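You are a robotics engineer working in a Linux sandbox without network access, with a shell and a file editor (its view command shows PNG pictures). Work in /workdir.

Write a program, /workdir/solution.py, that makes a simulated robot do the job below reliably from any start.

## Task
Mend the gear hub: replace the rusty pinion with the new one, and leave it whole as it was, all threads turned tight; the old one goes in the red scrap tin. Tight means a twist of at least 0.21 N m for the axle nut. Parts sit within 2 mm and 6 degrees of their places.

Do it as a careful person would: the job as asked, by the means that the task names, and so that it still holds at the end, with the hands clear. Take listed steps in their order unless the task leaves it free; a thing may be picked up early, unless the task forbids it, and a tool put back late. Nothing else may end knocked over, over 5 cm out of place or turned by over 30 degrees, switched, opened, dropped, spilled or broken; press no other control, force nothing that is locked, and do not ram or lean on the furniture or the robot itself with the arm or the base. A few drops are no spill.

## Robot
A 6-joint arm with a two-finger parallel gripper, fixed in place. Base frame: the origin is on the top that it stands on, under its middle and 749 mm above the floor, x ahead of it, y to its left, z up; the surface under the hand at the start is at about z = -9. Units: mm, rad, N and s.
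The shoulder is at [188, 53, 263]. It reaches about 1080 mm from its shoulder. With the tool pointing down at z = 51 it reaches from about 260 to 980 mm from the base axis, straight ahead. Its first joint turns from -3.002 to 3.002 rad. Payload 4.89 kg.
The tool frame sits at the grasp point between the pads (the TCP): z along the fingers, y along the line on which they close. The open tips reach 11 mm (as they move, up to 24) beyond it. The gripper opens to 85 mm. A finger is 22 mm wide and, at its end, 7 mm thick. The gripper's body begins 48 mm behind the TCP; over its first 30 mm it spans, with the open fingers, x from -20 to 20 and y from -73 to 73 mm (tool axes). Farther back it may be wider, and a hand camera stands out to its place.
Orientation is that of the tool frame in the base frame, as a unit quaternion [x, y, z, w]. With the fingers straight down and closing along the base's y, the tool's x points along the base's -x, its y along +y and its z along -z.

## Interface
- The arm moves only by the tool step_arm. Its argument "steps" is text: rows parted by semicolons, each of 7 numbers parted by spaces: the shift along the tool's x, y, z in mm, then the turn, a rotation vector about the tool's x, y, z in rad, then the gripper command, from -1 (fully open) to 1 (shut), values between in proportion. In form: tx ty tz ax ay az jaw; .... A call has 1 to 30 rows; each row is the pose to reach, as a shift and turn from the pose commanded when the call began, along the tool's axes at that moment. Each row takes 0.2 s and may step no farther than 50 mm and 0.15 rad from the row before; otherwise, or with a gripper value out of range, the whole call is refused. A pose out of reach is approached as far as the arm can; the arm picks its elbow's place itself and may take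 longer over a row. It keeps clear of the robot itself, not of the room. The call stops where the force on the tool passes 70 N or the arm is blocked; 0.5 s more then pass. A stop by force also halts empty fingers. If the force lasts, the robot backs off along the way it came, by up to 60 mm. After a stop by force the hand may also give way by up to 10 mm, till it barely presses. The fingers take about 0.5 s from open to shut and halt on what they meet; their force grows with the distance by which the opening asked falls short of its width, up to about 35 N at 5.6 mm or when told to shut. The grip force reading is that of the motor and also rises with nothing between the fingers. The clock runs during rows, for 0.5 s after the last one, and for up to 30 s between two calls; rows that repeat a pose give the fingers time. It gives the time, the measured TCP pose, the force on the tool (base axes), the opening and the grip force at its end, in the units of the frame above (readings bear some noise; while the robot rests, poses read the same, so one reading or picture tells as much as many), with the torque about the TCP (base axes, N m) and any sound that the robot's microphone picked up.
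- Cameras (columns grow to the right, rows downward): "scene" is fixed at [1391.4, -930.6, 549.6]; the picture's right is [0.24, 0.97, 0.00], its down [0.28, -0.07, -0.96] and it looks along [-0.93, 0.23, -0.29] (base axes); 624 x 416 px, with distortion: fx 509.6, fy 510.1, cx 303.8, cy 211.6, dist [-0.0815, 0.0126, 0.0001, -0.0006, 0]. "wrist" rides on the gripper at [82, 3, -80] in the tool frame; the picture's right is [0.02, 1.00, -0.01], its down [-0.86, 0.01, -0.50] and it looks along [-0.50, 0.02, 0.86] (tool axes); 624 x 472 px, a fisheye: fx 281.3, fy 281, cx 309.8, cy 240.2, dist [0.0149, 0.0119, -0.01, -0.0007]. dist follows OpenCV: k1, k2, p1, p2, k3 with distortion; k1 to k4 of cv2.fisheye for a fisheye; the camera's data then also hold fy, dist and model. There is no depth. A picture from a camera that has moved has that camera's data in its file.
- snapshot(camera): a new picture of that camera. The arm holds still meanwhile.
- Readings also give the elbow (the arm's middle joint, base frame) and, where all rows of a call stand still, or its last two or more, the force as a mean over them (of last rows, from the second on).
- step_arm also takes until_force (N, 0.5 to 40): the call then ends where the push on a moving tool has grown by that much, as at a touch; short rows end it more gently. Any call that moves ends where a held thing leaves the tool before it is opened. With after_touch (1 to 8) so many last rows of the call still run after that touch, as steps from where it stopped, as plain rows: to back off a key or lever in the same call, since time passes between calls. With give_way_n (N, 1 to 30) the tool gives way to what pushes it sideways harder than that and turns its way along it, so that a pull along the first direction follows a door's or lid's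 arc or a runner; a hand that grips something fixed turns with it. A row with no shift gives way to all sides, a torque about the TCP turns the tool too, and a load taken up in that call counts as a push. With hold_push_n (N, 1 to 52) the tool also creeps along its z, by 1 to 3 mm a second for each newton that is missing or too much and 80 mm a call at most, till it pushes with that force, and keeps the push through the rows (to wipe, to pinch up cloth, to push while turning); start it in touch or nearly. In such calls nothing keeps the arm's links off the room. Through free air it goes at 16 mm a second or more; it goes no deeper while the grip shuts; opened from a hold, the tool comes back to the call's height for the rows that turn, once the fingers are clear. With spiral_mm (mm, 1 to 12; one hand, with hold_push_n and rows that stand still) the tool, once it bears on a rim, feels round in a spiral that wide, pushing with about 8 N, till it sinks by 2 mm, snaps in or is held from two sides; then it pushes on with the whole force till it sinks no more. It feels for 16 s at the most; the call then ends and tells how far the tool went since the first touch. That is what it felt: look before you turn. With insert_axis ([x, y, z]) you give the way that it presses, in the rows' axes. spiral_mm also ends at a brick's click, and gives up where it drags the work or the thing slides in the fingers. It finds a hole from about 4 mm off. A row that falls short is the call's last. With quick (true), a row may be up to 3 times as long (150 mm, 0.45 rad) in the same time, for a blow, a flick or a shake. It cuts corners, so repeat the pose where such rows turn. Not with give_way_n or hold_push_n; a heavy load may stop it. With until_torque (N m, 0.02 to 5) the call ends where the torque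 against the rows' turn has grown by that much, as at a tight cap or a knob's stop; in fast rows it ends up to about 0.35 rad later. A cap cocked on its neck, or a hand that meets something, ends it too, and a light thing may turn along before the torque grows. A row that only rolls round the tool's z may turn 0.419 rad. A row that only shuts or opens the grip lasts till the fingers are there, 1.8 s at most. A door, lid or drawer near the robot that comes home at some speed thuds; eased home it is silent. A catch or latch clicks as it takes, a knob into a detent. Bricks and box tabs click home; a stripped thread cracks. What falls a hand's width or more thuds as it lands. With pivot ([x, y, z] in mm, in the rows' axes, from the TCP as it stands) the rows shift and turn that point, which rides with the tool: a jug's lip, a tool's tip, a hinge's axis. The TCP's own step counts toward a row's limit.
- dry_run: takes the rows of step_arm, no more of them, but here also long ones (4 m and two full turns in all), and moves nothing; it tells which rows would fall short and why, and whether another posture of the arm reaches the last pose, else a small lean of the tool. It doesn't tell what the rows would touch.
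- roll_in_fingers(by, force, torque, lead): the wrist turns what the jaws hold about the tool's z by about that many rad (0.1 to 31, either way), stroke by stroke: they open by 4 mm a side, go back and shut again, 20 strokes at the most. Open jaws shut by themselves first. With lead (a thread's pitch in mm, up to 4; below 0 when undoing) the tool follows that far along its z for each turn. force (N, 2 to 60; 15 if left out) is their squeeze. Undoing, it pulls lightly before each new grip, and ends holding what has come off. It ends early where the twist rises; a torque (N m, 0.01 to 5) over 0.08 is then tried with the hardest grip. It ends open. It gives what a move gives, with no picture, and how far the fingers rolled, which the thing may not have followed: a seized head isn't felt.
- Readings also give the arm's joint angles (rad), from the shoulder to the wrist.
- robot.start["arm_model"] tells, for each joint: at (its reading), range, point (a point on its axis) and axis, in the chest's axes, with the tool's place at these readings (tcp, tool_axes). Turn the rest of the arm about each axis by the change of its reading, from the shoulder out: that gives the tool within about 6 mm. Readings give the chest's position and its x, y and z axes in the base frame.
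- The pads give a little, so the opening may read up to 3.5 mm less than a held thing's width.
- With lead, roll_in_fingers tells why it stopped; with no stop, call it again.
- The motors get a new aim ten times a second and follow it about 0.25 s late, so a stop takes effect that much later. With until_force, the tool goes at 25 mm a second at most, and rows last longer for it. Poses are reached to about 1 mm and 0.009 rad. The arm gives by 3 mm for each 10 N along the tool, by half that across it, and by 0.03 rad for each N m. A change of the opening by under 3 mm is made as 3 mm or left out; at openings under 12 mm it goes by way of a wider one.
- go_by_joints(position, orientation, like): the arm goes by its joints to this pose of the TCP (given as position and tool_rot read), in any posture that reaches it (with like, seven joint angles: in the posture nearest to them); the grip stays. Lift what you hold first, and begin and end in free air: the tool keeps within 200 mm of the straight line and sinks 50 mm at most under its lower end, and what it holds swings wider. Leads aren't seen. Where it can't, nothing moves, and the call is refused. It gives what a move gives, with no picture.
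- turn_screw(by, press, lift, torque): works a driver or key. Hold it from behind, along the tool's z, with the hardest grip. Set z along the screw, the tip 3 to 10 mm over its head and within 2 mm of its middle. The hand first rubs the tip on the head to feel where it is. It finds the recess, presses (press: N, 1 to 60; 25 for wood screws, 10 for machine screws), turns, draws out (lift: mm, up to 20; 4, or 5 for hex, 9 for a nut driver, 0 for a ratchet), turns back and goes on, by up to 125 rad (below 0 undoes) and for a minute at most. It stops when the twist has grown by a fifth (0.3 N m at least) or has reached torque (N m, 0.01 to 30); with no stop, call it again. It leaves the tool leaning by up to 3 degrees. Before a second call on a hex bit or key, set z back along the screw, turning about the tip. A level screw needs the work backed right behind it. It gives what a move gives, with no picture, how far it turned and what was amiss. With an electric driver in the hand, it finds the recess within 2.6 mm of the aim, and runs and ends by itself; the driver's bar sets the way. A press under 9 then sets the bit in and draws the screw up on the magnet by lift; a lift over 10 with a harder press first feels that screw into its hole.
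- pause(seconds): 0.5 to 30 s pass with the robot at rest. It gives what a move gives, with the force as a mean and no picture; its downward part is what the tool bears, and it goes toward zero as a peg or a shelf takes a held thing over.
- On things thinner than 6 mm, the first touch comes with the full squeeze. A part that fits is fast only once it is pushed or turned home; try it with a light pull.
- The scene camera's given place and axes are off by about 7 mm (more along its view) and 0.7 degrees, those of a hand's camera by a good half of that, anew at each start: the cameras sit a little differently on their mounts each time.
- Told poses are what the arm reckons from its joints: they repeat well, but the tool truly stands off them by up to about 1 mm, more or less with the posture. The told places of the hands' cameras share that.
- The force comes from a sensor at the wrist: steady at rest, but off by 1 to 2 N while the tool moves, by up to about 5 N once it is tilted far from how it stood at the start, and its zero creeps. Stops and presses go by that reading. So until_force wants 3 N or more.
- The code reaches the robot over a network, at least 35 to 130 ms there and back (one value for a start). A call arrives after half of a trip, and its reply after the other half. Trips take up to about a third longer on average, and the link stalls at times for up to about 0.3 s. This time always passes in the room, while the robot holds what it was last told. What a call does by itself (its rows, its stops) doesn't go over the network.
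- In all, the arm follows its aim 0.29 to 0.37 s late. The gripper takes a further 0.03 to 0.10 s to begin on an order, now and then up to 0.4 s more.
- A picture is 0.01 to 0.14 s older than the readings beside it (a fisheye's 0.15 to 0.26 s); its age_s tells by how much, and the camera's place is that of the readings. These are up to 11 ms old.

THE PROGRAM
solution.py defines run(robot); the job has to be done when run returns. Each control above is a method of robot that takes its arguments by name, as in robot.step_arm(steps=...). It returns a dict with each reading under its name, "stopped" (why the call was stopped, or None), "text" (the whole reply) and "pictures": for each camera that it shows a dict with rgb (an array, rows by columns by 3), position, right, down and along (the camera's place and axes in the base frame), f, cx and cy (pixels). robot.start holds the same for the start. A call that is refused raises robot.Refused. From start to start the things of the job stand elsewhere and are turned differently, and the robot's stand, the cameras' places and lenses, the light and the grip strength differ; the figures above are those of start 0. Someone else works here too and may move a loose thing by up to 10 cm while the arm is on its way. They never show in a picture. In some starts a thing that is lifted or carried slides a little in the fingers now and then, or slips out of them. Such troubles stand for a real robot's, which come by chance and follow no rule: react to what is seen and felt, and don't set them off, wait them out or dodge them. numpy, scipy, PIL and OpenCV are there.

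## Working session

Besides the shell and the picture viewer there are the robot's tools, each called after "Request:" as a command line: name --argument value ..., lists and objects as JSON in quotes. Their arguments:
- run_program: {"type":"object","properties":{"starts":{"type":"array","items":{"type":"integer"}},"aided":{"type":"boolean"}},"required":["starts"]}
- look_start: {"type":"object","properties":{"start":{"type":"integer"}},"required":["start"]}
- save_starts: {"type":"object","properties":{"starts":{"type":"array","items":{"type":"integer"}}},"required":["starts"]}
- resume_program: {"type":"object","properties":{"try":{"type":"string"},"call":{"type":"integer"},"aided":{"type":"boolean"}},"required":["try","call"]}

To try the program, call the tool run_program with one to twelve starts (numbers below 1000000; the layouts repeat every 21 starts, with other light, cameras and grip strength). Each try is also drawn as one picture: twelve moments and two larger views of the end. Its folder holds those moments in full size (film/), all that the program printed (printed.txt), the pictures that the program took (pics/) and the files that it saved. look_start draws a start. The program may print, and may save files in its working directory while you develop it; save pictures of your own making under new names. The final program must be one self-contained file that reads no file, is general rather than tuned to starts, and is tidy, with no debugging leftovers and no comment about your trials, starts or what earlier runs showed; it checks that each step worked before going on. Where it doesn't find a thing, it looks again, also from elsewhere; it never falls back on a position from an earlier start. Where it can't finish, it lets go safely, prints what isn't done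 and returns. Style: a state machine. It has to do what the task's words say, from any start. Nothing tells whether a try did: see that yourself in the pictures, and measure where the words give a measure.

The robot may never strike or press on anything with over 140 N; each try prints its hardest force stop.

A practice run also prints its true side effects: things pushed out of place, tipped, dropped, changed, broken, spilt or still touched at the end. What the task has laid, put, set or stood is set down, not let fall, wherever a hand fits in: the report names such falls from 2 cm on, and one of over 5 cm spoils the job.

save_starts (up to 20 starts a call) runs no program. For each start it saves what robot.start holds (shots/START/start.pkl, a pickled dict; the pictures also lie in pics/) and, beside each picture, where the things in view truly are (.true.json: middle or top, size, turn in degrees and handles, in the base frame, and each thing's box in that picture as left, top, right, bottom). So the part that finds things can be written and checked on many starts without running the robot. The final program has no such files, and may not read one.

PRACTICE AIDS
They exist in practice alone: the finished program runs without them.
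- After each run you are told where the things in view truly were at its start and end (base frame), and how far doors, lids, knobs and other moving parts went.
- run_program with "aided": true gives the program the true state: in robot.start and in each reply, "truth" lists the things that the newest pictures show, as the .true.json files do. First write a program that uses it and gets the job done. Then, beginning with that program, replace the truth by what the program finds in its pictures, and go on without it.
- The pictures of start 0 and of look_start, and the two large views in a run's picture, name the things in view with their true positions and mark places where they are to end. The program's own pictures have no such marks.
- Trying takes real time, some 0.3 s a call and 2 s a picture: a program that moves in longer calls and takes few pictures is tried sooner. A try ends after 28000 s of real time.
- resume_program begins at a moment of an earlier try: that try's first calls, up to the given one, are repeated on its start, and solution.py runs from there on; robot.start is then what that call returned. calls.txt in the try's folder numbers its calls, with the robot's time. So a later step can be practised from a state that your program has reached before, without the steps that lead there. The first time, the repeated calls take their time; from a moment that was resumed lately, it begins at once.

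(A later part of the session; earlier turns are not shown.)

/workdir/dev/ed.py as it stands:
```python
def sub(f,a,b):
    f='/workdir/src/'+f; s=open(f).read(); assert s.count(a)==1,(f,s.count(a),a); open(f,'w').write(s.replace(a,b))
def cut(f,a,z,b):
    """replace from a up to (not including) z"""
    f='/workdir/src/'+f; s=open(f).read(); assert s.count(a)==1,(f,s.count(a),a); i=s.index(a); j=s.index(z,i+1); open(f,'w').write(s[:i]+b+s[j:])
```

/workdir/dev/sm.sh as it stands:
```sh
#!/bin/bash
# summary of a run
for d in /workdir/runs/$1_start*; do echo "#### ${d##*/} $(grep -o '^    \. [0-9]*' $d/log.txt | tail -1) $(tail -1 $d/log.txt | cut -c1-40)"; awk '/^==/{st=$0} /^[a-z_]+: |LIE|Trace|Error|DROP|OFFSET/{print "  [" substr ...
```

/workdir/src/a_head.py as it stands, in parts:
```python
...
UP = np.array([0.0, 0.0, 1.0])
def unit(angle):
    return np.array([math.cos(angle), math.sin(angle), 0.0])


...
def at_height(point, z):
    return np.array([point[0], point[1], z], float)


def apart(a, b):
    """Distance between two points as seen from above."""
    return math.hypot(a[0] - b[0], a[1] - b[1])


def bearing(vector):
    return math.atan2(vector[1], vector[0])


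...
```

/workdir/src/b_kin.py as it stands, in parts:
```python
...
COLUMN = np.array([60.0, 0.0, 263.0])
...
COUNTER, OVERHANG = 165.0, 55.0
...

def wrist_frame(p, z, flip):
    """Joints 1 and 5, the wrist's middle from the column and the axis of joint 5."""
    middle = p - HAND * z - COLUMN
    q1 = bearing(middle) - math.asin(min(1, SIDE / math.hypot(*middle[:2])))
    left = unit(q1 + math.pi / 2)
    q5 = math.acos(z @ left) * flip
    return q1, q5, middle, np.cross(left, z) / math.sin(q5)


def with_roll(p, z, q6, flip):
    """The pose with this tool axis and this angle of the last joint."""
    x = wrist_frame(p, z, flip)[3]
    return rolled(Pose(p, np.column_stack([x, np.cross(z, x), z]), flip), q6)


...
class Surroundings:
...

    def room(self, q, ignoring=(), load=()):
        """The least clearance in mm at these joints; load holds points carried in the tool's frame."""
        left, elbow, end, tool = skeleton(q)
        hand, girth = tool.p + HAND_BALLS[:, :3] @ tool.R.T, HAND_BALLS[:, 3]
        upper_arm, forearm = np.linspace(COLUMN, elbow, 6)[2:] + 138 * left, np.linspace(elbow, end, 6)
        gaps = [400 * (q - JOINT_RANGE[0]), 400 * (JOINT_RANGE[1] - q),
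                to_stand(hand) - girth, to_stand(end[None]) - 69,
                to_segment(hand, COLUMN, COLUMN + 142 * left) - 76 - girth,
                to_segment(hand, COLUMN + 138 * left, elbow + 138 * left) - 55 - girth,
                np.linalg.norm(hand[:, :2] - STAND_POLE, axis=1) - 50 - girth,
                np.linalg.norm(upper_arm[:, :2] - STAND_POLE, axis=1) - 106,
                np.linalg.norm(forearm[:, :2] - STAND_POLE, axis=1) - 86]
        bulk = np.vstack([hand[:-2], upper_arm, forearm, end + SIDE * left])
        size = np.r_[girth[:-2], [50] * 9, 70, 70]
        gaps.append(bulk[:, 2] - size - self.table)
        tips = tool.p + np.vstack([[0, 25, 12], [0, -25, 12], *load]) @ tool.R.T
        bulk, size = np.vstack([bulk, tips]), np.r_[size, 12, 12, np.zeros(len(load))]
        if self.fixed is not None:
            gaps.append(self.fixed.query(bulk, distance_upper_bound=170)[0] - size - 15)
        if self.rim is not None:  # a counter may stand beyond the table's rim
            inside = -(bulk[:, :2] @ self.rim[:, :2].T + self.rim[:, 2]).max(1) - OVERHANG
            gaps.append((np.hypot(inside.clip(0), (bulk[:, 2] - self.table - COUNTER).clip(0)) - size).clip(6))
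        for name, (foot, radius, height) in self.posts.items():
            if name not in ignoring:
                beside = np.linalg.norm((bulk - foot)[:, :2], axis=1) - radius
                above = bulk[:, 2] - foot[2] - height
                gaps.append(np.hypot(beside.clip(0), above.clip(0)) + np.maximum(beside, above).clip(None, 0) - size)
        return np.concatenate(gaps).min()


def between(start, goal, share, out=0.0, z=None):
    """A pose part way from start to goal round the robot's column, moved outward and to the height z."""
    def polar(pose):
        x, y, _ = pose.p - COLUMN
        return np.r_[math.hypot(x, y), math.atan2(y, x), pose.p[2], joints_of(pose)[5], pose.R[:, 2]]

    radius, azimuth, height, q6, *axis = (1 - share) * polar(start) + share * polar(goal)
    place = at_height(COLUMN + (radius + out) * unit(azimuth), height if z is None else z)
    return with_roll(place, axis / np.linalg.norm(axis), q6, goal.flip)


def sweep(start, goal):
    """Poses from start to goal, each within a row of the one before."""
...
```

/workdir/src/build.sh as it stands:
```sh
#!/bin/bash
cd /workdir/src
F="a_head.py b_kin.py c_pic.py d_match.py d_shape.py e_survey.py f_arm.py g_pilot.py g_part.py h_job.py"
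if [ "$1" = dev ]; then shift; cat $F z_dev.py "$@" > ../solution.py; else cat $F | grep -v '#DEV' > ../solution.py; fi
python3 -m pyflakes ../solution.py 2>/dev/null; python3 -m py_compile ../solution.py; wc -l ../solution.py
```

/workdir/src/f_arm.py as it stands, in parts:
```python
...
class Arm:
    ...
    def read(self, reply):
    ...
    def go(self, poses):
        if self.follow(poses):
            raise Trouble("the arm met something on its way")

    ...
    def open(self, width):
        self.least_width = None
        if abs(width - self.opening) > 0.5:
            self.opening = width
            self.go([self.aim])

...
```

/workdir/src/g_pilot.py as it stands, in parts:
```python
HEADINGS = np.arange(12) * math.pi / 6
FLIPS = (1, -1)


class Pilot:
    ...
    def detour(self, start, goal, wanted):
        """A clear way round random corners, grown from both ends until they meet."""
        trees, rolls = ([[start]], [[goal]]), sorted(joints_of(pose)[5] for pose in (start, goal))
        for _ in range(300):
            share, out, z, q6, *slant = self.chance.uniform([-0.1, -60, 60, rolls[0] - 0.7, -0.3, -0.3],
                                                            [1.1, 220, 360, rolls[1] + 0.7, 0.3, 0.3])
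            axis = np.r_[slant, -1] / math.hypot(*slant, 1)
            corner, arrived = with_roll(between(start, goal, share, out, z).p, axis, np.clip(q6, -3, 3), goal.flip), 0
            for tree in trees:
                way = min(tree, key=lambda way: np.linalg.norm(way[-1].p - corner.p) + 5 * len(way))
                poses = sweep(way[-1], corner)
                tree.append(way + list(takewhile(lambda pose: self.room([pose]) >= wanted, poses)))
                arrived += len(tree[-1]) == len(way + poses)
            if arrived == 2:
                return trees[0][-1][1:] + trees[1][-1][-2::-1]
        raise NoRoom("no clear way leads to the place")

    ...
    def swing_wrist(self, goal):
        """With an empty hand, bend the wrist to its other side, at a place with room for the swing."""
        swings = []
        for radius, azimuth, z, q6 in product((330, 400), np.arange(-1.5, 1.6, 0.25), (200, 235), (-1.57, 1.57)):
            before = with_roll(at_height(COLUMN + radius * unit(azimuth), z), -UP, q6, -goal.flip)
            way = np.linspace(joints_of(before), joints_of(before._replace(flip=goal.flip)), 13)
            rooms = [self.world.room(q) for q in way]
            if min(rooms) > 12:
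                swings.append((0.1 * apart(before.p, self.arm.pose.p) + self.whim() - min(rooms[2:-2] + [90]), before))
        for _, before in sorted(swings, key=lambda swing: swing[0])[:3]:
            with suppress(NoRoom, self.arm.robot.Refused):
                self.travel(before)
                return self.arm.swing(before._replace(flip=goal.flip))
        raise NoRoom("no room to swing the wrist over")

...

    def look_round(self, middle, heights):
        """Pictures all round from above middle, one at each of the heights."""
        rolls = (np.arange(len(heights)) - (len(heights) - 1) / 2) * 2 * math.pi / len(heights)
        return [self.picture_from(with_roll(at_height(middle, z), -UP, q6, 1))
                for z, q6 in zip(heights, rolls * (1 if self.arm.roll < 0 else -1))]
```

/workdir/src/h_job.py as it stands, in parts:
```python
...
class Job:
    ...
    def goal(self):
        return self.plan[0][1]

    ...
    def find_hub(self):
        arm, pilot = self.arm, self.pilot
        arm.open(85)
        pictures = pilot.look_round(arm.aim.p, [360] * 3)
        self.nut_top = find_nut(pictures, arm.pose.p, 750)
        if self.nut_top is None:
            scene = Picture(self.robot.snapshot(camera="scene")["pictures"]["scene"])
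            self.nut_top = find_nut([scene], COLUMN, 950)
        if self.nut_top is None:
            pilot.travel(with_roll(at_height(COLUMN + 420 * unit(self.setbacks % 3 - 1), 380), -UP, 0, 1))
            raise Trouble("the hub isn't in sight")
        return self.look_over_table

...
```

```bash
cd /workdir/dev; cat > e.py <<'E'
exec(open('ed.py').read())
sub('g_pilot','''    def look_round(self, middle, heights):''','''    def draw_in(self):
        """Leave a place with unknown surroundings: rise, turn away from the pole and come in toward the column."""
        arm = self.arm
        out, side, top = apart(arm.aim.p, COLUMN), bearing(arm.aim.p - COLUMN), max(arm.aim.p[2], LOOKOUT)
        stops = (out, side, top), (out - 5, max(side, -1.65), top), (min(out, 480), np.clip(side, -1.25, 1.25), LOOKOUT)
        for radius, azimuth, z in stops:
            arm.go(sweep(arm.aim, with_roll(round_column(radius, azimuth, z), -UP, arm.roll, arm.pose.flip)))

    def look_round(self, middle, heights):''')
sub('g_pilot','''with_roll(at_height(middle, z), -UP, q6, 1))''','''with_roll(at_height(middle, z), -UP, q6, self.arm.pose.flip))''')
sub('g_pilot','''FLIPS = (1, -1)
''','''FLIPS = (1, -1)
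LOOKOUT = 360.0  # a height that clears all that stands on the table
''')
sub('g_pilot','''with_roll(at_height(COLUMN + radius * unit(azimuth), z), -UP, q6, -goal.flip)''','''with_roll(round_column(radius, azimuth, z), -UP, q6, -goal.flip)''')
sub('g_pilot','''        """A clear way round random corners, grown from both ends until they meet."""''','''        """A clear way round random corners over the table, grown from both ends until they meet."""''')
sub('g_pilot','''            for tree in trees:
''','''            if self.world.rim is None or self.world.inside(corner.p) < 0:
                continue
            for tree in trees:
''')
sub('b_kin','''    def room(self, q, ignoring=(), load=()):''','''    def inside(self, points):
        """How far the points lie within the table's rim, short of a counter that may overhang it."""
        return -(points[..., :2] @ self.rim[:, :2].T + self.rim[:, 2]).max(-1) - OVERHANG

    def room(self, q, ignoring=(), load=()):''')
sub('b_kin','''        if self.rim is not None:  # a counter may stand beyond the table's rim
            inside = -(bulk[:, :2] @ self.rim[:, :2].T + self.rim[:, 2]).max(1) - OVERHANG
            gaps.append((np.hypot(inside.clip(0), (bulk[:, 2] - self.table - COUNTER).clip(0)) - size).clip(6))
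''','''        if self.rim is not None:
            over_counter = bulk[:, 2] - self.table - COUNTER
            gaps.append((np.hypot(self.inside(bulk).clip(0), over_counter.clip(0)) - size).clip(6))
''')
sub('b_kin','''def wrist_frame(p, z, flip):''','''def round_column(radius, azimuth, z):
    return at_height(COLUMN + radius * unit(azimuth), z)


def wrist_frame(p, z, flip):''')
sub('b_kin','''at_height(COLUMN + (radius + out) * unit(azimuth), height if z is None else z)''','''round_column(radius + out, azimuth, height if z is None else z)''')
sub('h_job','''        pictures = pilot.look_round(arm.aim.p, [360] * 3)''','''        pilot.draw_in()
        pictures = pilot.look_round(arm.aim.p, [LOOKOUT] * 3)''')
sub('h_job','''with_roll(at_height(COLUMN + 420 * unit(self.setbacks % 3 - 1), 380), -UP, 0, 1))''','''with_roll(round_column(420, self.setbacks % 3 - 1, LOOKOUT), -UP, 0, arm.pose.flip))''')
E
python3 e.py; cd ../src; ./build.sh dev; sed -n 315,495p h_job.py
```

```text
1881 ../solution.py
    def drag(self):
        """With the shut fingers on its top, draw a part that can't be gripped away from what it lies against."""
        arm, part, relief = self.arm, self.part, self.relief()
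        way = self.outward(part.foot) * (30 if apart(part.foot, self.hub) < 140 else -30)
        for colour in TRAY_WALLS:
            if apart(part.foot, self.tray_floor(colour)) < 65:
                way = at_height(self.tray_floor(colour) - part.foot, 0)
        options = []
        for heading, lean, flip in product(HEADINGS, (0, -0.3, -0.6, -0.9), FLIPS):
            R = facing(heading, lean)
            tips = 2 * part.middle - part.foot + 9 * (lean < 0) * R[:, 0]
            if relief.clearance(tips + hand_points(0, 0) @ R.T) > 2:
                top = Pose(tips - tip_length(0) * R[:, 2], R, flip)
                options.append((-40 * lean, [shifted(top, -50 * R[:, 2]), top]))
        top = self.pilot.approach(options, ["hub"])
        arm.open(0)
        if arm.probe(1.15 * (top.p - arm.aim.p), 2):
            arm.probe(way - 1.5 * UP, 3, 20)
            part.foot = part.foot + way
        arm.shift(-30 * arm.aim.R[:, 2])
        self.setbacks += 1
        return self.search

    def give_up(self):
        try:
            if self.hold:
                self.arm.probe((self.hub[2] - 5 - self.held_foot()[2]) * UP, 3, 5)
                self.let_go()
            self.back_off()
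        except (Trouble, self.robot.Refused) as trouble:
            print(trouble)
        print("Not done:", "; ".join(f"{part.name} to the {goal}" for part, goal in self.plan) or "the whole job")

    # Looking

    def move_hub(self, place):
        self.hub = at_height(place, self.hub[2])
        self.posts["hub"] = (self.hub, SHELL.size.radius * self.scale, AXLE_TOP * self.scale)
        self.reserve(self.hub, 85)

    def seat(self, height):
        """The point at this height over the table on the axis where the present part belongs."""
        aside = SEAT_CIRCLE * self.scale * unit(self.seat_angle) if self.part.kind is PINION else 0
        return self.hub + aside + height * UP

    def outward(self, place):
        return unit(bearing(place - self.hub))

    def sight(self, rims, foot, height, taken=()):
        """Find an upright part at foot or, failing that, around it, and see it from straight above."""
        for _ in range(3):
            for picture in self.pilot.views(at_height(foot, height), [150, 170, 240]):
                seen = match(picture, rims, foot, 10, [self.scale])
                unmoved = apart(seen.foot, foot) < 2.5 and seen.score > 0.75 * SURE
                if seen.score < SURE and not unmoved:
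                    seen = match(picture, rims, foot, 150, [self.scale], taken)
                dev_seen(self, picture, rims, foot, seen)  #DEV
                if seen.score > SURE or unmoved:
                    break
            else:
                break
            if apart(seen.foot, foot) < 15 and picture.place[2] - height < 230:
                return seen, picture
            foot = seen.foot
        raise Trouble("the thing looked for isn't in sight")

    def see_hub(self):
        """Find the hub's axis by its uppermost part."""
        top = next((part for part in self.stack if part.on_hub), None)
        rims = [rim for rim in top.kind.rims if rim.radius > 8] if top else BARE_PLATE
        seen, picture = self.sight(rims, self.hub + (top.rest if top else 0) * UP, self.hub[2] + 100)
        self.move_hub(seen.foot if apart(seen.foot, self.hub) > 1.5 else (seen.foot + 2 * self.hub) / 3)
        if self.part.kind is PINION:
            self.see_pinions(picture)
        elif top and top.kind is SPROCKET:
            top.note_phase(seen.phase)
            top.home = top.turn if top.foot is None else top.home

    def see_pinions(self, picture):
        """Find the three seats; the first time, tell the rusty pinion by its colour."""
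        part = self.part
        level = self.hub + part.size.seat * UP
        first = match(picture, PINION.rims, level, 26, [self.scale], [(level, 14, 0)]).foot - level
        angles = bearing(first) + np.arange(3) * 2 * math.pi / 3
        seats = [level + SEAT_CIRCLE * self.scale * unit(angle) for angle in angles]
        seen = [match(picture, PINION.rims, seat, 2, [self.scale]) for seat in seats]
        faces = np.array([[seat + part.size.height * UP + 5.5 * unit(h) for h in HEADINGS] for seat in seats])
        red, _, blue = np.median(picture.colours(faces), axis=1).T + 5
        print('seats', np.degrees(angles), np.round([s.score for s in seen], 2), np.degrees([s.phase % part.period for s in seen]).round(1), *[(s.foot - t)[:2] for s, t in zip(seen, seats)], red / blue)  #DEV
        if self.seat_angle is None:
            worn = np.argmax(red / blue)
            if (red / blue)[worn] < 1.25 * np.median(red / blue):
                raise Trouble("no pinion looks rusty")
            part.turn = seen[worn].phase
        else:
            worn = np.argmin(abs(wrap(angles - self.seat_angle)))
        faint, plain = sorted(seen[:worn] + seen[worn + 1:], key=by_score)
        if faint.score < 0.15 or plain.score < 0.3:
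            raise Trouble("the sound pinions aren't seen")
        across = plain.foot - faint.foot
        self.seat_angle = angles[worn] + wrap(math.atan2(across[0], -across[1]) - angles[worn], math.pi)
        part.home = plain.phase

    def on_seat(self):
        """Whether the present part is seen where it belongs."""
        part = self.part
        seat = self.seat(part.rest)
        for picture in self.pilot.views(self.hub + 100 * UP, [150] * 4):
            seen = match(picture, part.kind.rims[:1], seat, 1.5, [self.scale])
            print('on seat', round(seen.score, 2), np.degrees(wrap(seen.phase - part.home, part.period)).round(1))  #DEV
            colour = "brass" if part.kind is NUT else "rust" if self.goal == "tin" else None
            if colour:
                there = self.share(picture, seat + part.size.height * UP, 0.65 * part.size.radius, colour) > 0.45
            else:
                there = seen.score > (0.28 if part.shape.teeth else 0.42)
            if there:
                part.note_phase(seen.phase)
                return True
        return False

    def see_loose(self):
        part = self.part
        others = [post for name, post in self.posts.items() if name != part.name]
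        seen, picture = self.sight(part.kind.rims, part.foot, part.foot[2] + part.size.height + 15, others)
        around = np.array([[seen.foot + (part.size.radius + 6) * unit(h) for h in HEADINGS]])
        tray = next((c for c in TRAY_WALLS if tinted(picture.colours(around), self.grey, c).mean() > 0.5), None)
        if tray:
            self.see_tray([picture], tray, seen.foot, 130)
        if apart(seen.foot, part.foot) > 40:
            floor = self.hub[2] + (TRAY_FLOOR if tray else 0)
            seen = match(picture, part.kind.rims, at_height(seen.foot, floor), 10, [self.scale])
        part.foot, part.axis = seen.foot, UP
        part.note_phase(seen.phase)

    def tray_floor(self, colour):
        return at_height(self.trays[colour].mean(0), self.hub[2] + TRAY_FLOOR)

    def see_tray(self, pictures, colour, middle, half):
        """Note where the pictures show the tin or the dish; tell whether they do."""
        corners = find_tray(pictures, at_height(middle, self.hub[2] + 0.75 * TRAY_WALLS[colour]), half, self.grey, colour)
        if corners is not None:
            self.trays[colour] = corners
            self.reserve(self.tray_floor(colour), 70)
        return corners is not None

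    def seek_tray(self, colour):
        """Look for the tin or the dish all round the hub."""
        for heading in HEADINGS[::2]:
            place = self.hub + 240 * unit(heading)
            with suppress(NoRoom):
                if self.see_tray(list(self.pilot.views(place, [320])), colour, place, 350):
                    return
        raise Trouble(f"nothing {colour} is in sight")

    def see_tin(self):
        for _ in range(3):
            place = self.tray_floor("red")
            if not any(self.see_tray([picture], "red", place, 260) for picture in self.pilot.views(place, [250, 320])):
                self.seek_tray("red")
            if apart(place, self.tray_floor("red")) < 15:
                break

    def share(self, picture, place, half, colour):
        """How much of what the picture shows around this place has this colour."""
        around = level_grid(place, half, 2)
        shown = picture.shows(around)
        return (tinted(picture.colours(around), self.grey, colour) * shown).sum() / max(1, shown.sum())

    def see_free_spot(self):
        """A place for the held part that a new picture shows to be still bare."""
        size = self.part.size
        for _ in range(5):
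            spot = self.free_spot()
            picture = next(self.pilot.views(spot, [240], -0.05))
            held = self.arm.pose.p + self.arm.pose.R @ self.hold.middle
            if is_bare(picture, spot, size.radius + 15, held, math.hypot(size.radius, size.height / 2) + 5):
                if all(self.share(picture, spot, size.radius + 15, colour) < 0.25 for colour in TRAY_WALLS):
                    return spot
            self.reserve(spot, 10)
        raise Trouble("things have been put on the free places")
Traceback (most recent call last):
  File "/workdir/dev/e.py", line 2, in <module>
    sub('g_pilot','''    def look_round(self, middle, heights):''','''    def draw_in(self):
    ~~~^^^^^^^^^^^^^^^^^^^^^^^^^^^^^^^^^^^^^^^^^^^^^^^^^^^^^^^^^^^^^^^^^^^^^^^^^^^^^^^^^^^^^
  File "<string>", line 2, in sub
FileNotFoundError: [Errno 2] No such file or directory: '/workdir/src/g_pilot'
```

```bash
cd /workdir/dev; sed -i -E "s/^sub\('([a-z_]+)',/sub('\1.py',/" e.py; python3 e.py; cd ../src; ./build.sh dev; grep -n "draw_in\|round_column\|LOOKOUT\|inside(" ../solution.py | cut -c1-150
```

```text
1901 ../solution.py
88:def round_column(radius, azimuth, z):
154:    def inside(self, points):
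179:            gaps.append((np.hypot(self.inside(bulk).clip(0), over_counter.clip(0)) - size).clip(6))
195:    place = round_column(radius + out, azimuth, height if z is None else z)
810:LOOKOUT = 360.0  # a height that clears all that stands on the table
868:            if self.world.rim is None or self.world.inside(corner.p) < 0:
888:            before = with_roll(round_column(radius, azimuth, z), -UP, q6, -goal.flip)
927:    def draw_in(self):
930:        out, side, top = apart(arm.aim.p, COLUMN), bearing(arm.aim.p - COLUMN), max(arm.aim.p[2], LOOKOUT)
931:        stops = (out, side, top), (out - 5, max(side, -1.65), top), (min(out, 480), np.clip(side, -1.25, 1.25), LOOKOUT)
933:            arm.go(sweep(arm.aim, with_roll(round_column(radius, azimuth, z), -UP, arm.roll, arm.pose.flip)))
1141:        pilot.draw_in()
1142:        pictures = pilot.look_round(arm.aim.p, [LOOKOUT] * 3)
1148:            pilot.travel(with_roll(round_column(420, self.setbacks % 3 - 1, LOOKOUT), -UP, 0, arm.pose.flip))
```

```bash
cd /workdir/dev; ./sm.sh 026 8 | cut -c1-170 | head -80
```

```text
#### 026_start117     . 775 The hub is mended: new pinion in, nut ti
   [check_upright new pinion]   LIE 0.49 [ -55. -279.    8.] tilt 1 pic 33 true [ -55. -279.    9.] 0
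#### 026_start118     . 884 The hub is mended: new pinion in, nut ti
   [park gear ring] down 4.68
   [check_upright gear ring]   LIE 0.64 [ 276. -221.   17.] tilt 1 pic 25 true [ 275. -220.   19.] 0
   [check_upright new pinion]   LIE 0.45 [124. 110.   8.] tilt 180 pic 37 true [124. 110.   8.] 0
   [fit nut] spiral
#### 026_start119     . 827 The hub is mended: new pinion in, nut ti
   [lift shell] lift: the part left the fingers
   [check_seat new pinion] check_seat: the new pinion doesn't sit right
#### 026_start120     . 775 The hub is mended: new pinion in, nut ti
#### 026_start121     . 18 Not done: the whole job
     14   [find_hub] find_hub: a pose is out of reach
   [find_hub] find_hub: the arm met something on its way
#### 026_start122     . 819 The hub is mended: new pinion in, nut ti
   [check_upright new pinion]   LIE 0.46 [ 183. -236.    8.] tilt 0 pic 33 true [ 183. -236.    9.] 0
#### 026_start123     . 760 The hub is mended: new pinion in, nut ti
#### 026_start124     . 921 The hub is mended: new pinion in, nut ti
   [lift shell] lift: the shell sticks on the hub
   [check_upright new pinion]   LIE 0.38 [-129. -328.    8.] tilt 178 pic 34 true [-129. -327.    9.] 0
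   [grasp carrier] grasp: the fingers closed to 0 mm, not to 22 mm
#### 026_start127     . 879 The hub is mended: new pinion in, nut ti
   [lift nut] lift: the part left the fingers
   [lift gear ring] lift: the part left the fingers
   [check_upright new pinion]   LIE 0.51 [-116. -206.    7.] tilt 180 pic 36 true [-116. -206.    8.] 0
   [fit gear ring] spiral
   [fit shell] spiral
#### 026_start129     . 1004 The hub is mended: new pinion in, nut ti
   [locate sprocket]   seen 0.40 moved [ 0.19 -0.26] phase 2.2 pic 17 [('sprocket
   [park shell] down 8.41
   [check_upright shell]   LIE 0.96 [ 64. 260.  29.] tilt 0 pic 23 true [ 64. 260.  30.] 0
   [park gear ring] park: the part left the fingers
   [search gear ring]   LIE 0.78 [-131. -241.   19.] tilt 1 pic 28 true [-130. -240.   22.] 0
   [search gear ring]   LIE 0.78 [-131. -241.   19.] tilt 1 pic 32 true [-130. -240.   22.] 0
   [check_seat new pinion] check_seat: the new pinion doesn't sit right
   [lift new pinion] lift: the part left the fingers
#### 026_start132     . 903 The hub is mended: new pinion in, nut ti
   [park shell] down 7.71
   [check_upright shell]   LIE 0.82 [-130. -220.   28.] tilt 1 pic 23 true [-130. -220.   29.] 0
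   [check_upright new pinion]   LIE 0.51 [  5. 184.   9.] tilt 1 pic 37 true [  4. 185.   9.] 0
   [grasp sprocket] grasp: the fingers closed to 0 mm, not to 36 mm
   [lift sprocket] lift: the part left the fingers
   [search sprocket]   LIE 0.97 [157. 177.   6.] tilt 0 pic 59 true [157. 177.   7.] 0
#### 026_start137     . 812 The hub is mended: new pinion in, nut ti
   [check_upright new pinion]   LIE 0.48 [-206. -219.    8.] tilt 0 pic 33 true [-205. -220.    8.] 0
```

Request:
run_program --starts '[121,1050,1092,1029,1042,202,1075,1068]' --aided true

```text
start 121: the program ran to its end; ended at 904 s after 505 calls; force stops 0; side effects: none; picture: runs/033_start121/film.png
truly, at the start (base frame, mm): hub holder middle [255.0, -504.0, 57.0], turned 138.0 degrees; new pinion middle [38.0, -416.0, 8.0], turned 40.0 degrees; hub shell middle [255.0, -504.0, 53.0], turned 138.0 degrees; sprocket middle [255.0, -504.0, 92.0], turned 138.0 degrees; axle nut middle [255.0, -504.0, 104.0], turned 138.0 degrees; hub scrap top [325.0, -654.0, 0.0], turned 124.0 degrees; reamer middle [-387.0, -730.0, 333.0], turned to -0.0 degrees (shut 0.0, open 360.0); press arm middle [-415.0, -702.0, 557.0], turned to 74.7 degrees (shut 0.0, open 75.0); citrus press middle [-383.0, -734.0, 286.0], turned 44.0 degrees; orange half middle [-118.0, -908.0, 179.0], turned -171.0 degrees; orange half middle [-172.0, -961.0, 179.0], turned -101.0 degrees; orange dish middle [-145.0, -934.0, 165.0], turned -136.0 degrees; drinking glass middle [-312.0, -993.0, 212.0], turned -136.0 degrees; timer start button middle [-211.0, -1090.0, 180.0], slid to -0.0 (shut 0.0, open 3.0)
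truly, at the end (base frame, mm): hub holder middle [255.0, -504.0, 57.0], turned 138.0 degrees; hub shell middle [255.0, -504.0, 53.0], turned 135.0 degrees; sprocket middle [255.0, -504.0, 92.0], turned 138.0 degrees; axle nut middle [255.0, -504.0, 104.0], turned -143.0 degrees; rusty pinion middle [324.0, -655.0, 8.0], turned 144.0 degrees; hub scrap top [325.0, -654.0, 0.0], turned 124.0 degrees; red scrap tin middle [325.0, -654.0, 11.0], turned 124.0 degrees; green spares dish middle [65.0, -419.0, 2.0], turned 107.0 degrees; leaflet middle [204.0, -861.0, 119.0], turned 125.0 degrees
truly, parts that move: reamer turns from 0 (shut) to 360 (open) degrees: -0 at the start, -0 to -0 on the way, -0 at the end; press arm turns from 0 (shut) to 75 (open) degrees: 74.7 at the start, 74.7 to 74.7 on the way, 74.7 at the end; timer start button slides from 0 (shut) to 3 (open) mm: -0 at the start, -0 to -0 on the way, -0 at the end
left [] clock 904.1

start 1050: the program ran to its end; ended at 59 s after 45 calls; force stops 0; side effects: none; picture: runs/033_start1050/film.png
truly, at the start (base frame, mm): hub holder middle [128.0, -559.0, 53.0], turned 106.0 degrees; new pinion middle [39.0, -396.0, 3.0], turned -83.0 degrees; hub shell middle [128.0, -559.0, 49.0], turned 106.0 degrees; sprocket carrier middle [128.0, -559.0, 82.0], turned 106.0 degrees; sprocket middle [128.0, -559.0, 90.0], turned 106.0 degrees; axle nut middle [128.0, -559.0, 103.0], turned -88.0 degrees; hub scrap top [291.0, -666.0, -5.0], turned 111.0 degrees; press arm middle [-444.0, -689.0, 545.0], turned to 74.8 degrees (shut 0.0, open 75.0); reamer middle [-418.0, -718.0, 324.0], turned to 0.0 degrees (shut 0.0, open 360.0); citrus press middle [-414.0, -722.0, 278.0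], turned 42.0 degrees
truly, at the end (base frame, mm): hub holder middle [128.0, -559.0, 53.0], turned 106.0 degrees; new pinion middle [39.0, -396.0, 3.0], turned -83.0 degrees; hub shell middle [128.0, -559.0, 49.0], turned 106.0 degrees; sprocket carrier middle [128.0, -559.0, 82.0], turned 106.0 degrees; sprocket middle [128.0, -559.0, 90.0], turned 106.0 degrees; axle nut middle [128.0, -559.0, 103.0], turned -88.0 degrees; hub scrap top [291.0, -666.0, -5.0], turned 111.0 degrees; green spares dish middle [46.0, -389.0, -4.0], turned 113.0 degrees
truly, parts that move: press arm turns from 0 (shut) to 75 (open) degrees: 74.8 at the start, 74.8 to 74.8 on the way, 74.8 at the end; reamer turns from 0 (shut) to 360 (open) degrees: 0 at the start, 0 to 0 on the way, 0 at the end
left [] clock 58.6

start 1092: the program ran to its end; ended at 48 s after 43 calls; force stops 0; side effects: none; picture: runs/033_start1092/film.png
truly, at the start (base frame, mm): hub holder middle [128.0, -559.0, 53.0], turned 106.0 degrees; new pinion middle [39.0, -396.0, 3.0], turned -83.0 degrees; hub shell middle [128.0, -559.0, 49.0], turned 106.0 degrees; sprocket middle [128.0, -559.0, 90.0], turned 106.0 degrees; axle nut middle [128.0, -559.0, 103.0], turned -88.0 degrees; hub scrap top [291.0, -666.0, -5.0], turned 111.0 degrees; press arm middle [-444.0, -689.0, 545.0], turned to 74.7 degrees (shut 0.0, open 75.0); reamer middle [-418.0, -718.0, 324.0], turned to -0.0 degrees (shut 0.0, open 360.0); citrus press middle [-414.0, -722.0, 278.0], turned 42.0 degrees
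truly, at the end (base frame, mm): hub holder middle [128.0, -559.0, 53.0], turned 106.0 degrees; new pinion middle [39.0, -396.0, 3.0], turned -83.0 degrees; hub shell middle [128.0, -559.0, 49.0], turned 106.0 degrees; sprocket middle [128.0, -559.0, 90.0], turned 106.0 degrees; axle nut middle [128.0, -559.0, 103.0], turned -88.0 degrees; hub scrap top [291.0, -666.0, -5.0], turned 111.0 degrees; green spares dish middle [46.0, -389.0, -4.0], turned 113.0 degrees
truly, parts that move: press arm turns from 0 (shut) to 75 (open) degrees: 74.7 at the start, 74.7 to 74.7 on the way, 74.7 at the end; reamer turns from 0 (shut) to 360 (open) degrees: -0 at the start, -0 to -0 on the way, -0 at the end
left [] clock 48.4

start 1029: the program ran to its end; ended at 14 s after 15 calls; force stops 0; side effects: none; picture: runs/033_start1029/film.png
truly, at the start (base frame, mm): hub holder middle [128.0, -559.0, 53.0], turned 106.0 degrees; new pinion middle [39.0, -396.0, 3.0], turned -83.0 degrees; hub shell middle [128.0, -559.0, 49.0], turned 106.0 degrees; sprocket middle [128.0, -559.0, 90.0], turned 106.0 degrees; axle nut middle [128.0, -559.0, 103.0], turned -88.0 degrees; hub scrap top [291.0, -666.0, -5.0], turned 111.0 degrees; orange half middle [-156.0, -905.0, 172.0], turned -173.0 degrees; reamer middle [-418.0, -718.0, 324.0], turned to -0.0 degrees (shut 0.0, open 360.0); orange dish middle [-183.0, -930.0, 158.0], turned -138.0 degrees; citrus press middle [-414.0, -722.0, 278.0], turned 42.0 degrees; orange half middle [-210.0, -955.0, 172.0], turned -102.0 degrees; drinking glass middle [-352.0, -983.0, 207.0], turned -138.0 degrees; timer start button middle [-253.0, -1083.0, 175.0], slid to -0.0 (shut 0.0, open 3.0); kitchen timer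 middle [-289.0, -1081.0, 161.0], turned 32.0 degrees; ten second button middle [-278.0, -1099.0, 175.0], slid to -0.0 (shut 0.0, open 3.0); minute button middle [-302.0, -1114.0, 175.0], slid to -0.0 (shut 0.0, open 3.0)
truly, at the end (base frame, mm): hub holder middle [128.0, -559.0, 53.0], turned 106.0 degrees; new pinion middle [39.0, -396.0, 3.0], turned -83.0 degrees; hub shell middle [128.0, -559.0, 49.0], turned 106.0 degrees; sprocket middle [128.0, -559.0, 90.0], turned 106.0 degrees; axle nut middle [128.0, -559.0, 103.0], turned -88.0 degrees; hub scrap top [291.0, -666.0, -5.0], turned 111.0 degrees; orange half middle [-156.0, -905.0, 172.0], turned -173.0 degrees; reamer middle [-418.0, -718.0, 324.0], turned to -0.0 degrees (shut 0.0, open 360.0); orange dish middle [-183.0, -930.0, 158.0], turned -138.0 degrees; citrus press middle [-414.0, -722.0, 278.0], turned 42.0 degrees; orange half middle [-210.0, -955.0, 172.0], turned -102.0 degrees; drinking glass middle [-352.0, -983.0, 207.0], turned -138.0 degrees; timer start button middle [-253.0, -1083.0, 175.0], slid to -0.0 (shut 0.0, open 3.0); kitchen timer middle [-289.0, -1081.0, 161.0], turned 32.0 degrees; ten second button middle [-278.0, -1099.0, 175.0], slid to -0.0 (shut 0.0, open 3.0); minute button middle [-302.0, -1114.0, 175.0], slid to -0.0 (shut 0.0, open 3.0)
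truly, parts that move: reamer turns from 0 (shut) to 360 (open) degrees: -0 at the start, -0 to -0 on the way, -0 at the end; timer start button slides from 0 (shut) to 3 (open) mm: -0 at the start, -0 to -0 on the way, -0 at the end; ten second button slides from 0 (shut) to 3 (open) mm: -0 at the start, -0 to -0 on the way, -0 at the end; minute button slides from 0 (shut) to 3 (open) mm: -0 at the start, -0 to -0 on the way, -0 at the end
left [] clock 13.8

start 1042: the program ran to its end; ended at 1485 s after 767 calls; force stops 0; side effects: none; picture: runs/033_start1042/film.png
truly, at the start (base frame, mm): hub holder middle [214.0, -454.0, 58.0], turned 132.0 degrees; new pinion middle [-5.0, -346.0, 8.0], turned 85.0 degrees; hub shell middle [214.0, -454.0, 53.0], turned 132.0 degrees; sprocket middle [214.0, -454.0, 94.0], turned 132.0 degrees; axle nut middle [214.0, -454.0, 106.0], turned 79.0 degrees; hub scrap top [308.0, -652.0, 0.0], turned 129.0 degrees; reamer middle [-387.0, -738.0, 330.0], turned to 0.0 degrees (shut 0.0, open 360.0); press arm middle [-415.0, -711.0, 552.0], turned to 74.8 degrees (shut 0.0, open 75.0); citrus press middle [-383.0, -742.0, 284.0], turned 46.0 degrees; orange half middle [-112.0, -906.0, 179.0], turned -169.0 degrees; drinking glass middle [-303.0, -998.0, 212.0], turned -134.0 degrees; orange half middle [-165.0, -962.0, 179.0], turned -99.0 degrees; orange dish middle [-139.0, -934.0, 163.0], turned -134.0 degrees
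truly, at the end (base frame, mm): hub holder middle [214.0, -454.0, 58.0], turned 132.0 degrees; pinion middle [195.0, -448.0, 42.0], turned 132.0 degrees; pinion middle [218.0, -473.0, 42.0], turned 132.0 degrees; new pinion middle [228.0, -441.0, 42.0], turned 132.0 degrees; gear ring middle [518.0, -696.0, 15.0], turned 64.0 degrees; hub shell middle [457.0, -530.0, 23.0], turned -170.0 degrees; sprocket carrier middle [234.0, -299.0, 9.0], turned 105.0 degrees; sprocket middle [384.0, -419.0, 2.0], turned 105.0 degrees; axle nut middle [309.0, -343.0, 2.0], turned 133.0 degrees; rusty pinion middle [306.0, -653.0, 8.0], turned 139.0 degrees; hub scrap top [304.0, -657.0, 0.0], turned 133.0 degrees; red scrap tin middle [304.0, -657.0, 11.0], turned 133.0 degrees; leaflet middle [213.0, -826.0, 128.0], turned 139.0 degrees
truly, parts that move: reamer turns from 0 (shut) to 360 (open) degrees: 0 at the start, 0 to 0 on the way, 0 at the end; press arm turns from 0 (shut) to 75 (open) degrees: 74.8 at the start, 74.8 to 74.8 on the way, 74.8 at the end
left [('gear ring', 'hub'), ('shell', 'hub')] clock 1484.6

start 202: the program ran to its end; ended at 864 s after 521 calls; force stops 0; side effects: none; picture: runs/033_start202/film.png
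truly, at the start (base frame, mm): hub holder middle [214.0, -454.0, 58.0], turned 132.0 degrees; new pinion middle [-5.0, -346.0, 8.0], turned 85.0 degrees; hub shell middle [214.0, -454.0, 53.0], turned 132.0 degrees; sprocket middle [214.0, -454.0, 94.0], turned 132.0 degrees; axle nut middle [214.0, -454.0, 106.0], turned 79.0 degrees; hub scrap top [308.0, -652.0, 0.0], turned 129.0 degrees; orange half middle [-112.0, -906.0, 179.0], turned -169.0 degrees; orange dish middle [-139.0, -934.0, 163.0], turned -134.0 degrees; orange half middle [-165.0, -962.0, 179.0], turned -99.0 degrees; reamer middle [-387.0, -738.0, 330.0], turned to 0.0 degrees (shut 0.0, open 360.0); citrus press middle [-383.0, -742.0, 284.0], turned 46.0 degrees; drinking glass middle [-303.0, -998.0, 212.0], turned -134.0 degrees; timer start button middle [-201.0, -1092.0, 179.0], slid to -0.0 (shut 0.0, open 3.0); kitchen timer middle [-234.0, -1092.0, 166.0], turned 36.0 degrees; ten second button middle [-223.0, -1108.0, 179.0], slid to -0.0 (shut 0.0, open 3.0); minute button middle [-245.0, -1124.0, 179.0], slid to -0.0 (shut 0.0, open 3.0)
truly, at the end (base frame, mm): hub holder middle [214.0, -454.0, 58.0], turned 132.0 degrees; hub shell middle [214.0, -453.0, 53.0], turned 135.0 degrees; sprocket middle [214.0, -453.0, 94.0], turned 133.0 degrees; axle nut middle [214.0, -454.0, 105.0], turned 17.0 degrees; rusty pinion middle [309.0, -653.0, 8.0], turned 150.0 degrees; hub scrap top [308.0, -652.0, 0.0], turned 129.0 degrees; red scrap tin middle [308.0, -652.0, 11.0], turned 129.0 degrees; green spares dish middle [15.0, -353.0, 2.0], turned 135.0 degrees; leaflet middle [213.0, -826.0, 128.0], turned 139.0 degrees
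truly, parts that move: reamer turns from 0 (shut) to 360 (open) degrees: 0 at the start, 0 to 0 on the way, 0 at the end; timer start button slides from 0 (shut) to 3 (open) mm: -0 at the start, -0 to -0 on the way, -0 at the end; ten second button slides from 0 (shut) to 3 (open) mm: -0 at the start, -0 to -0 on the way, -0 at the end; minute button slides from 0 (shut) to 3 (open) mm: -0 at the start, -0 to -0 on the way, -0 at the end
left [] clock 864.0

start 1075: the program ran to its end; ended at 694 s after 431 calls; force stops 0; side effects: none; picture: runs/033_start1075/film.png
truly, at the start (base frame, mm): hub holder middle [151.0, 398.0, 55.0], turned -78.0 degrees; new pinion middle [216.0, 226.0, 6.0], turned -161.0 degrees; hub shell middle [151.0, 398.0, 51.0], turned -78.0 degrees; sprocket middle [151.0, 398.0, 91.0], turned -78.0 degrees; axle nut middle [151.0, 398.0, 104.0], turned 140.0 degrees; hub scrap top [152.0, 649.0, -2.0], turned -108.0 degrees
truly, at the end (base frame, mm): hub holder middle [151.0, 398.0, 55.0], turned -78.0 degrees; hub shell middle [151.0, 398.0, 51.0], turned -76.0 degrees; sprocket middle [151.0, 398.0, 91.0], turned -78.0 degrees; axle nut middle [151.0, 398.0, 103.0], turned -145.0 degrees; rusty pinion middle [152.0, 649.0, 6.0], turned -60.0 degrees; hub scrap top [152.0, 649.0, -2.0], turned -108.0 degrees; green spares dish middle [210.0, 229.0, 0.0], turned -104.0 degrees; red scrap tin middle [152.0, 649.0, 8.0], turned -108.0 degrees
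truly, parts that move: reamer turns from 0 (shut) to 360 (open) degrees: 0 at the start, 0 to 0 on the way, 0 at the end
left [] clock 693.7

start 1068: the program ran to its end; ended at 818 s after 460 calls; force stops 0; side effects: none; picture: runs/033_start1068/film.png
truly, at the start (base frame, mm): hub holder middle [144.0, 466.0, 57.0], turned -93.0 degrees; new pinion middle [202.0, 225.0, 4.0], turned -163.0 degrees; hub shell middle [144.0, 466.0, 53.0], turned -93.0 degrees; sprocket middle [144.0, 466.0, 96.0], turned -93.0 degrees; axle nut middle [144.0, 466.0, 109.0], turned -93.0 degrees; hub scrap top [157.0, 689.0, -5.0], turned -86.0 degrees
truly, at the end (base frame, mm): hub holder middle [144.0, 466.0, 57.0], turned -93.0 degrees; hub shell middle [144.0, 466.0, 53.0], turned -93.0 degrees; sprocket middle [144.0, 466.0, 96.0], turned -94.0 degrees; axle nut middle [144.0, 466.0, 109.0], turned -78.0 degrees; rusty pinion middle [157.0, 690.0, 3.0], turned -90.0 degrees; hub scrap top [157.0, 689.0, -5.0], turned -86.0 degrees; red scrap tin middle [157.0, 689.0, 5.0], turned -86.0 degrees; green spares dish middle [200.0, 238.0, -3.0], turned -92.0 degrees; leaflet middle [403.0, 779.0, 119.0], turned -101.0 degrees
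left [] clock 818.0
```

```bash
cd /workdir/runs; for s in 1029 1050 1092; do echo "#### $s"; grep -v "^joints\|^chest" 033_start$s/log.txt | head -26 | cut -c1-235 | awk '!a[substr($0,12,40)]++' ; done; cd ../dev; ./sm.sh 033 70 | sed -n '/start1042/,/start1050/p' | cut -c1-170
```

```text
#### 1029
== find_hub
    . 1 n3  p[-207.3 -747.6  277.8] e[0. 0. 0.] r0 h180 F[-0.3, 0.2, -0.5] T0.02 w85.1 q6 -2.08  SHORT out of reach, approached as far as the arm can: row 1 (row 1: the arm would meet the robot's body; short by 27.0 mm and 0.0 rad)
find_hub: a pose is out of reach
    . 2 n3  p[-207.3 -747.7  277.8] e[0. 0. 0.] r0 h180 F[-0.1, 0.1, -0.5] T0.01 w85.1 q6 -2.08  SHORT out of reach, approached as far as the arm can: row 1 (row 1: the arm would meet the robot's body; short by 27.0 mm and 0.0 rad)
    . 3 n3  p[-207.3 -747.7  277.7] e[0. 0. 0.] r0 h180 F[-0.3, -0.2, -0.3] T0.0 w85.1 q6 -2.08  SHORT out of reach, approached as far as the arm can: row 1 (row 1: the arm would meet the robot's body; short by 27.0 mm and 0.0 rad)
#### 1050
== find_hub
    . 2 n1  p[-228.9 -510.9  486.2] e[ 0.2 -0.1  0. ] r1 h-180 F[0.1, 0.1, 0.1] T0.0 w85.1 q6 0.83 
    . 4 n9  p[  14.5 -580.2  486.6] e[ 0.5 -0.1  0.4] r4 h-155 F[0.0, -0.1, -0.1] T0.0 w85.1 q6 0.83 
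    . 7 n10  p[ 185.6 -481.2  381.2] e[0. 0. 0.] r0 h-138 F[-0.1, 0.3, 0.5] T0.01 w85.1 q6 0.83  SHORT out of reach, approached as far as the arm can: row 9 (row 9: joint 4 at its end (1 is at the shoulder); short by 17.0 mm and 0.017 
find_hub: a pose is out of reach
    . 9 n1  p[ 186.1 -481.7  382.3] e[ 0.5 -0.5  1.1] r8 h-138 F[0.0, -0.2, 0.2] T0.01 w85.1 q6 0.83 
    . 10 n1  p[ 185.1 -477.   382.4] e[ 0.8 -0.6  1.2] r8 h-138 F[0.2, -0.2, 0.1] T0.01 w85.1 q6 0.83 
    . 12 n2  p[ 185.  -476.9  383.2] e[0. 0. 0.] r0 h-138 F[-0.1, -0.5, 0.3] T0.01 w85.1 q6 0.83  SHORT out of reach, approached as far as the arm can: row 1 (row 1: joint 4 at its end (1 is at the shoulder); short by 22.0 mm and 0.035
    . 13 n1  p[ 184.7 -477.7  384.2] e[-0.3 -0.8  1. ] r8 h-138 F[0.0, -0.2, -0.1] T0.01 w85.1 q6 0.83 
    . 14 n1  p[ 183.6 -472.9  384.8] e[-0.1 -0.8  1.6] r10 h-139 F[0.2, -0.1, 0.1] T0.01 w85.1 q6 0.83 
    . 16 n2  p[ 183.7 -472.6  385.5] e[0. 0. 0.] r0 h-139 F[0.2, 0.0, -0.5] T0.01 w85.1 q6 0.83  SHORT out of reach, approached as far as the arm can: row 1 (row 1: joint 4 at its end (1 is at the shoulder); short by 21.0 mm and 0.035 
    . 18 n1  p[ 183.9 -473.7  385.3] e[ 0.2 -1.1 -0.2] r8 h-139 F[0.0, -0.1, 0.0] T-0.01 w85.1 q6 0.83 
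    . 19 n1  p[ 182.8 -468.9  386.5] e[ 0.4 -1.1  1. ] r8 h-139 F[0.4, 0.1, 0.3] T0.0 w85.1 q6 0.83 
    . 21 n2  p[ 182.7 -468.9  387.3] e[0. 0. 0.] r0 h-139 F[0.4, -0.3, 0.1] T0.0 w85.1 q6 0.83  SHORT out of reach, approached as far as the arm can: row 1 (row 1: joint 4 at its end (1 is at the shoulder); short by 22.0 mm and 0.035 r
    . 23 n1  p[ 182.6 -469.   387.3] e[-0.1 -0.1  0. ] r7 h-139 F[0.1, 0.0, 0.1] T0.02 w85.1 q6 0.83 
#### 1092
== find_hub
    . 1 n1  p[-187.  -528.8  486.1] e[ 0.2 -0.1  0. ] r0 h-180 F[-0.2, 0.0, -0.1] T0.0 w85.3 q6 0.90 
    . 3 n7  p[  15.  -576.5  486.2] e[0.8 0.3 0.1] r7 h-160 F[-0.1, 0.2, 0.0] T0.01 w85.3 q6 0.91 
    . 6 n10  p[ 186.6 -479.5  381.6] e[0. 0. 0.] r0 h-143 F[0.1, -0.1, 0.5] T0.03 w85.3 q6 0.91  SHORT out of reach, approached as far as the arm can: row 9 (row 9: joint 4 at its end (1 is at the shoulder); short by 16.0 mm and 0.017 
find_hub: a pose is out of reach
    . 6 n1  p[ 187.1 -480.4  382.3] e[ 0.5 -0.9  0.7] r5 h-143 F[0.0, -0.1, 0.3] T0.02 w85.3 q6 0.92 
    . 8 n1  p[ 186.1 -475.7  383.2] e[ 0.8 -1.   1.6] r11 h-143 F[0.1, -0.4, -0.1] T0.01 w85.3 q6 0.91 
    . 8 n2  p[ 186.1 -475.7  383.2] e[0. 0. 0.] r0 h-143 F[0.0, -0.4, -0.2] T0.02 w85.3 q6 0.91  SHORT out of reach, approached as far as the arm can: row 1 (row 1: joint 4 at its end (1 is at the shoulder); short by 20.0 mm and 0.035 
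    . 10 n1  p[ 185.3 -476.4  384.3] e[-0.8 -0.7  1.1] r6 h-143 F[0.3, 0.2, 0.0] T0.01 w85.3 q6 0.91 
    . 10 n1  p[ 184.8 -472.1  384.9] e[-0.  -1.2  1.7] r5 h-143 F[0.6, 0.1, -0.4] T0.01 w85.3 q6 0.91 
    . 11 n2  p[ 184.9 -472.1  384.8] e[0. 0. 0.] r0 h-143 F[0.4, 0.0, -0.1] T0.0 w85.3 q6 0.91  SHORT out of reach, approached as far as the arm can: row 1 (row 1: joint 4 at its end (1 is at the shoulder); short by 21.0 mm and 0.035 r
    . 12 n1  p[ 184.9 -472.1  384.9] e[0.  0.  0.1] r4 h-143 F[0.7, 0.0, -0.2] T0.01 w85.3 q6 0.91 
    . 13 n1  p[ 183.5 -467.3  386. ] e[-0.1 -0.   1.2] r14 h-144 F[0.1, 0.1, 0.1] T0.02 w85.3 q6 0.91 
    . 14 n2  p[ 183.5 -467.3  385.9] e[0. 0. 0.] r0 h-144 F[0.0, 0.1, 0.1] T0.02 w85.3 q6 0.91  SHORT out of reach, approached as far as the arm can: row 1 (row 1: joint 4 at its end (1 is at the shoulder); short by 20.0 mm and 0.035 r
    . 15 n1  p[ 184.1 -468.2  387.8] e[ 0.6 -0.9  1.9] r13 h-144 F[0.1, 0.1, -0.1] T0.0 w85.3 q6 0.92 
#### 033_start1042     . 1485 Not done: gear ring to the hub; shell to
   [park sprocket] down 3.06
   [check_upright sprocket]   LIE 0.97 [170.  35.   5.] tilt 0 pic 19 true [171.  35.   6.] 0
   [park shell] down 4.09
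   [check_upright shell]   LIE 0.74 [229. -85.  27.] tilt 1 pic 27 true [229. -85.  27.] 0
   [check_upright new pinion]   LIE 0.49 [ 62. 230.   8.] tilt 180 pic 41 true [ 63. 230.   8.] 0
   [fit gear ring] fit: the part left the fingers
   [search gear ring]   LIE 0.63 [ 130. -120.   20.] tilt 176 pic 51 true [ 130. -120.   19.] 180
   [search gear ring]   LIE 0.64 [ 130. -120.   20.] tilt 177 pic 55 true [ 130. -120.   19.] 180
   [check_upright gear ring]   LIE 0.67 [ 230. -263.   20.] tilt 177 pic 60 true [ 231. -262.   19.] 180
   [check_upright gear ring]   LIE 0.63 [ 231. -262.   20.] tilt 177 pic 64 true [ 231. -262.   19.] 180
   [park gear ring] down 2.9
   [check_upright gear ring]   LIE 0.69 [ 328. -236.   20.] tilt 175 pic 69
   [check_upright gear ring]   LIE 0.72 [ 328. -236.   20.] tilt 177 pic 73
   [check_upright gear ring]   LIE 0.61 [ 233. -264.   20.] tilt 176 pic 78 true [ 233. -264.   19.] 180
   [check_upright gear ring]   LIE 0.66 [ 233. -264.   20.] tilt 177 pic 82 true [ 233. -264.   19.] 180
   [check_upright gear ring]   LIE 0.58 [ 225. -265.   20.] tilt 178 pic 87 true [ 226. -265.   19.] 180
   [check_upright gear ring]   LIE 0.69 [ 225. -265.   20.] tilt 176 pic 91 true [ 226. -265.   19.] 180
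   [check_upright gear ring]   LIE 0.70 [ 324. -253.   20.] tilt 176 pic 96 true [ 325. -252.   19.] 180
   [check_upright gear ring]   LIE 0.74 [ 324. -253.   19.] tilt 177 pic 100 true [ 325. -252.   19.] 180
   [park gear ring] park: a pose is out of reach
      4   [search gear ring] search: a pose is out of reach
   [search gear ring]   LIE 0.70 [ 271. -281.   20.] tilt 178 pic 105 true [ 271. -281.   19.] 180
   [search gear ring]   LIE 0.66 [ 271. -281.   20.] tilt 177 pic 109 true [ 271. -281.   19.] 180
   [check_upright gear ring]   LIE -0.02 [ 236. -286.   26.] tilt 123 pic 114 true [ 224. -292.   23.] 139
   [check_upright gear ring] check_upright: the gear ring isn't in sight
   [search gear ring]   LIE 0.14 [ 220. -300.   33.] tilt 44 pic 118 true [ 224. -292.   23.] 139
   [search gear ring]   LIE 0.50 [ 224. -292.   24.] tilt 136 pic 130 true [ 224. -292.   23.] 139
   [park gear ring] park: the part left the fingers
   [search gear ring]   LIE 0.66 [ 294. -182.   20.] tilt 177 pic 134
   [check_upright gear ring]   LIE -0.03 [ 245. -313.   29.] tilt 121 pic 139 true [ 237. -321.   23.] 139
   [check_upright gear ring] check_upright: the gear ring isn't in sight
   [search gear ring]   LIE -0.02 [ 248. -316.   13.] tilt 170 pic 143 true [ 237. -321.   23.] 139
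   [search gear ring]   LIE 0.49 [ 236. -321.   23.] tilt 138 pic 155 true [ 237. -321.   23.] 139
   [check_upright gear ring]   LIE 0.69 [ 304. -243.   18.] tilt 0 pic 160 true [ 304. -242.   19.] 0
   [check_upright gear ring]   LIE 0.68 [ 304. -242.   17.] tilt 0 pic 164 true [ 304. -242.   19.] 0
#### 033_start1050     . 59 Not done: the whole job
```

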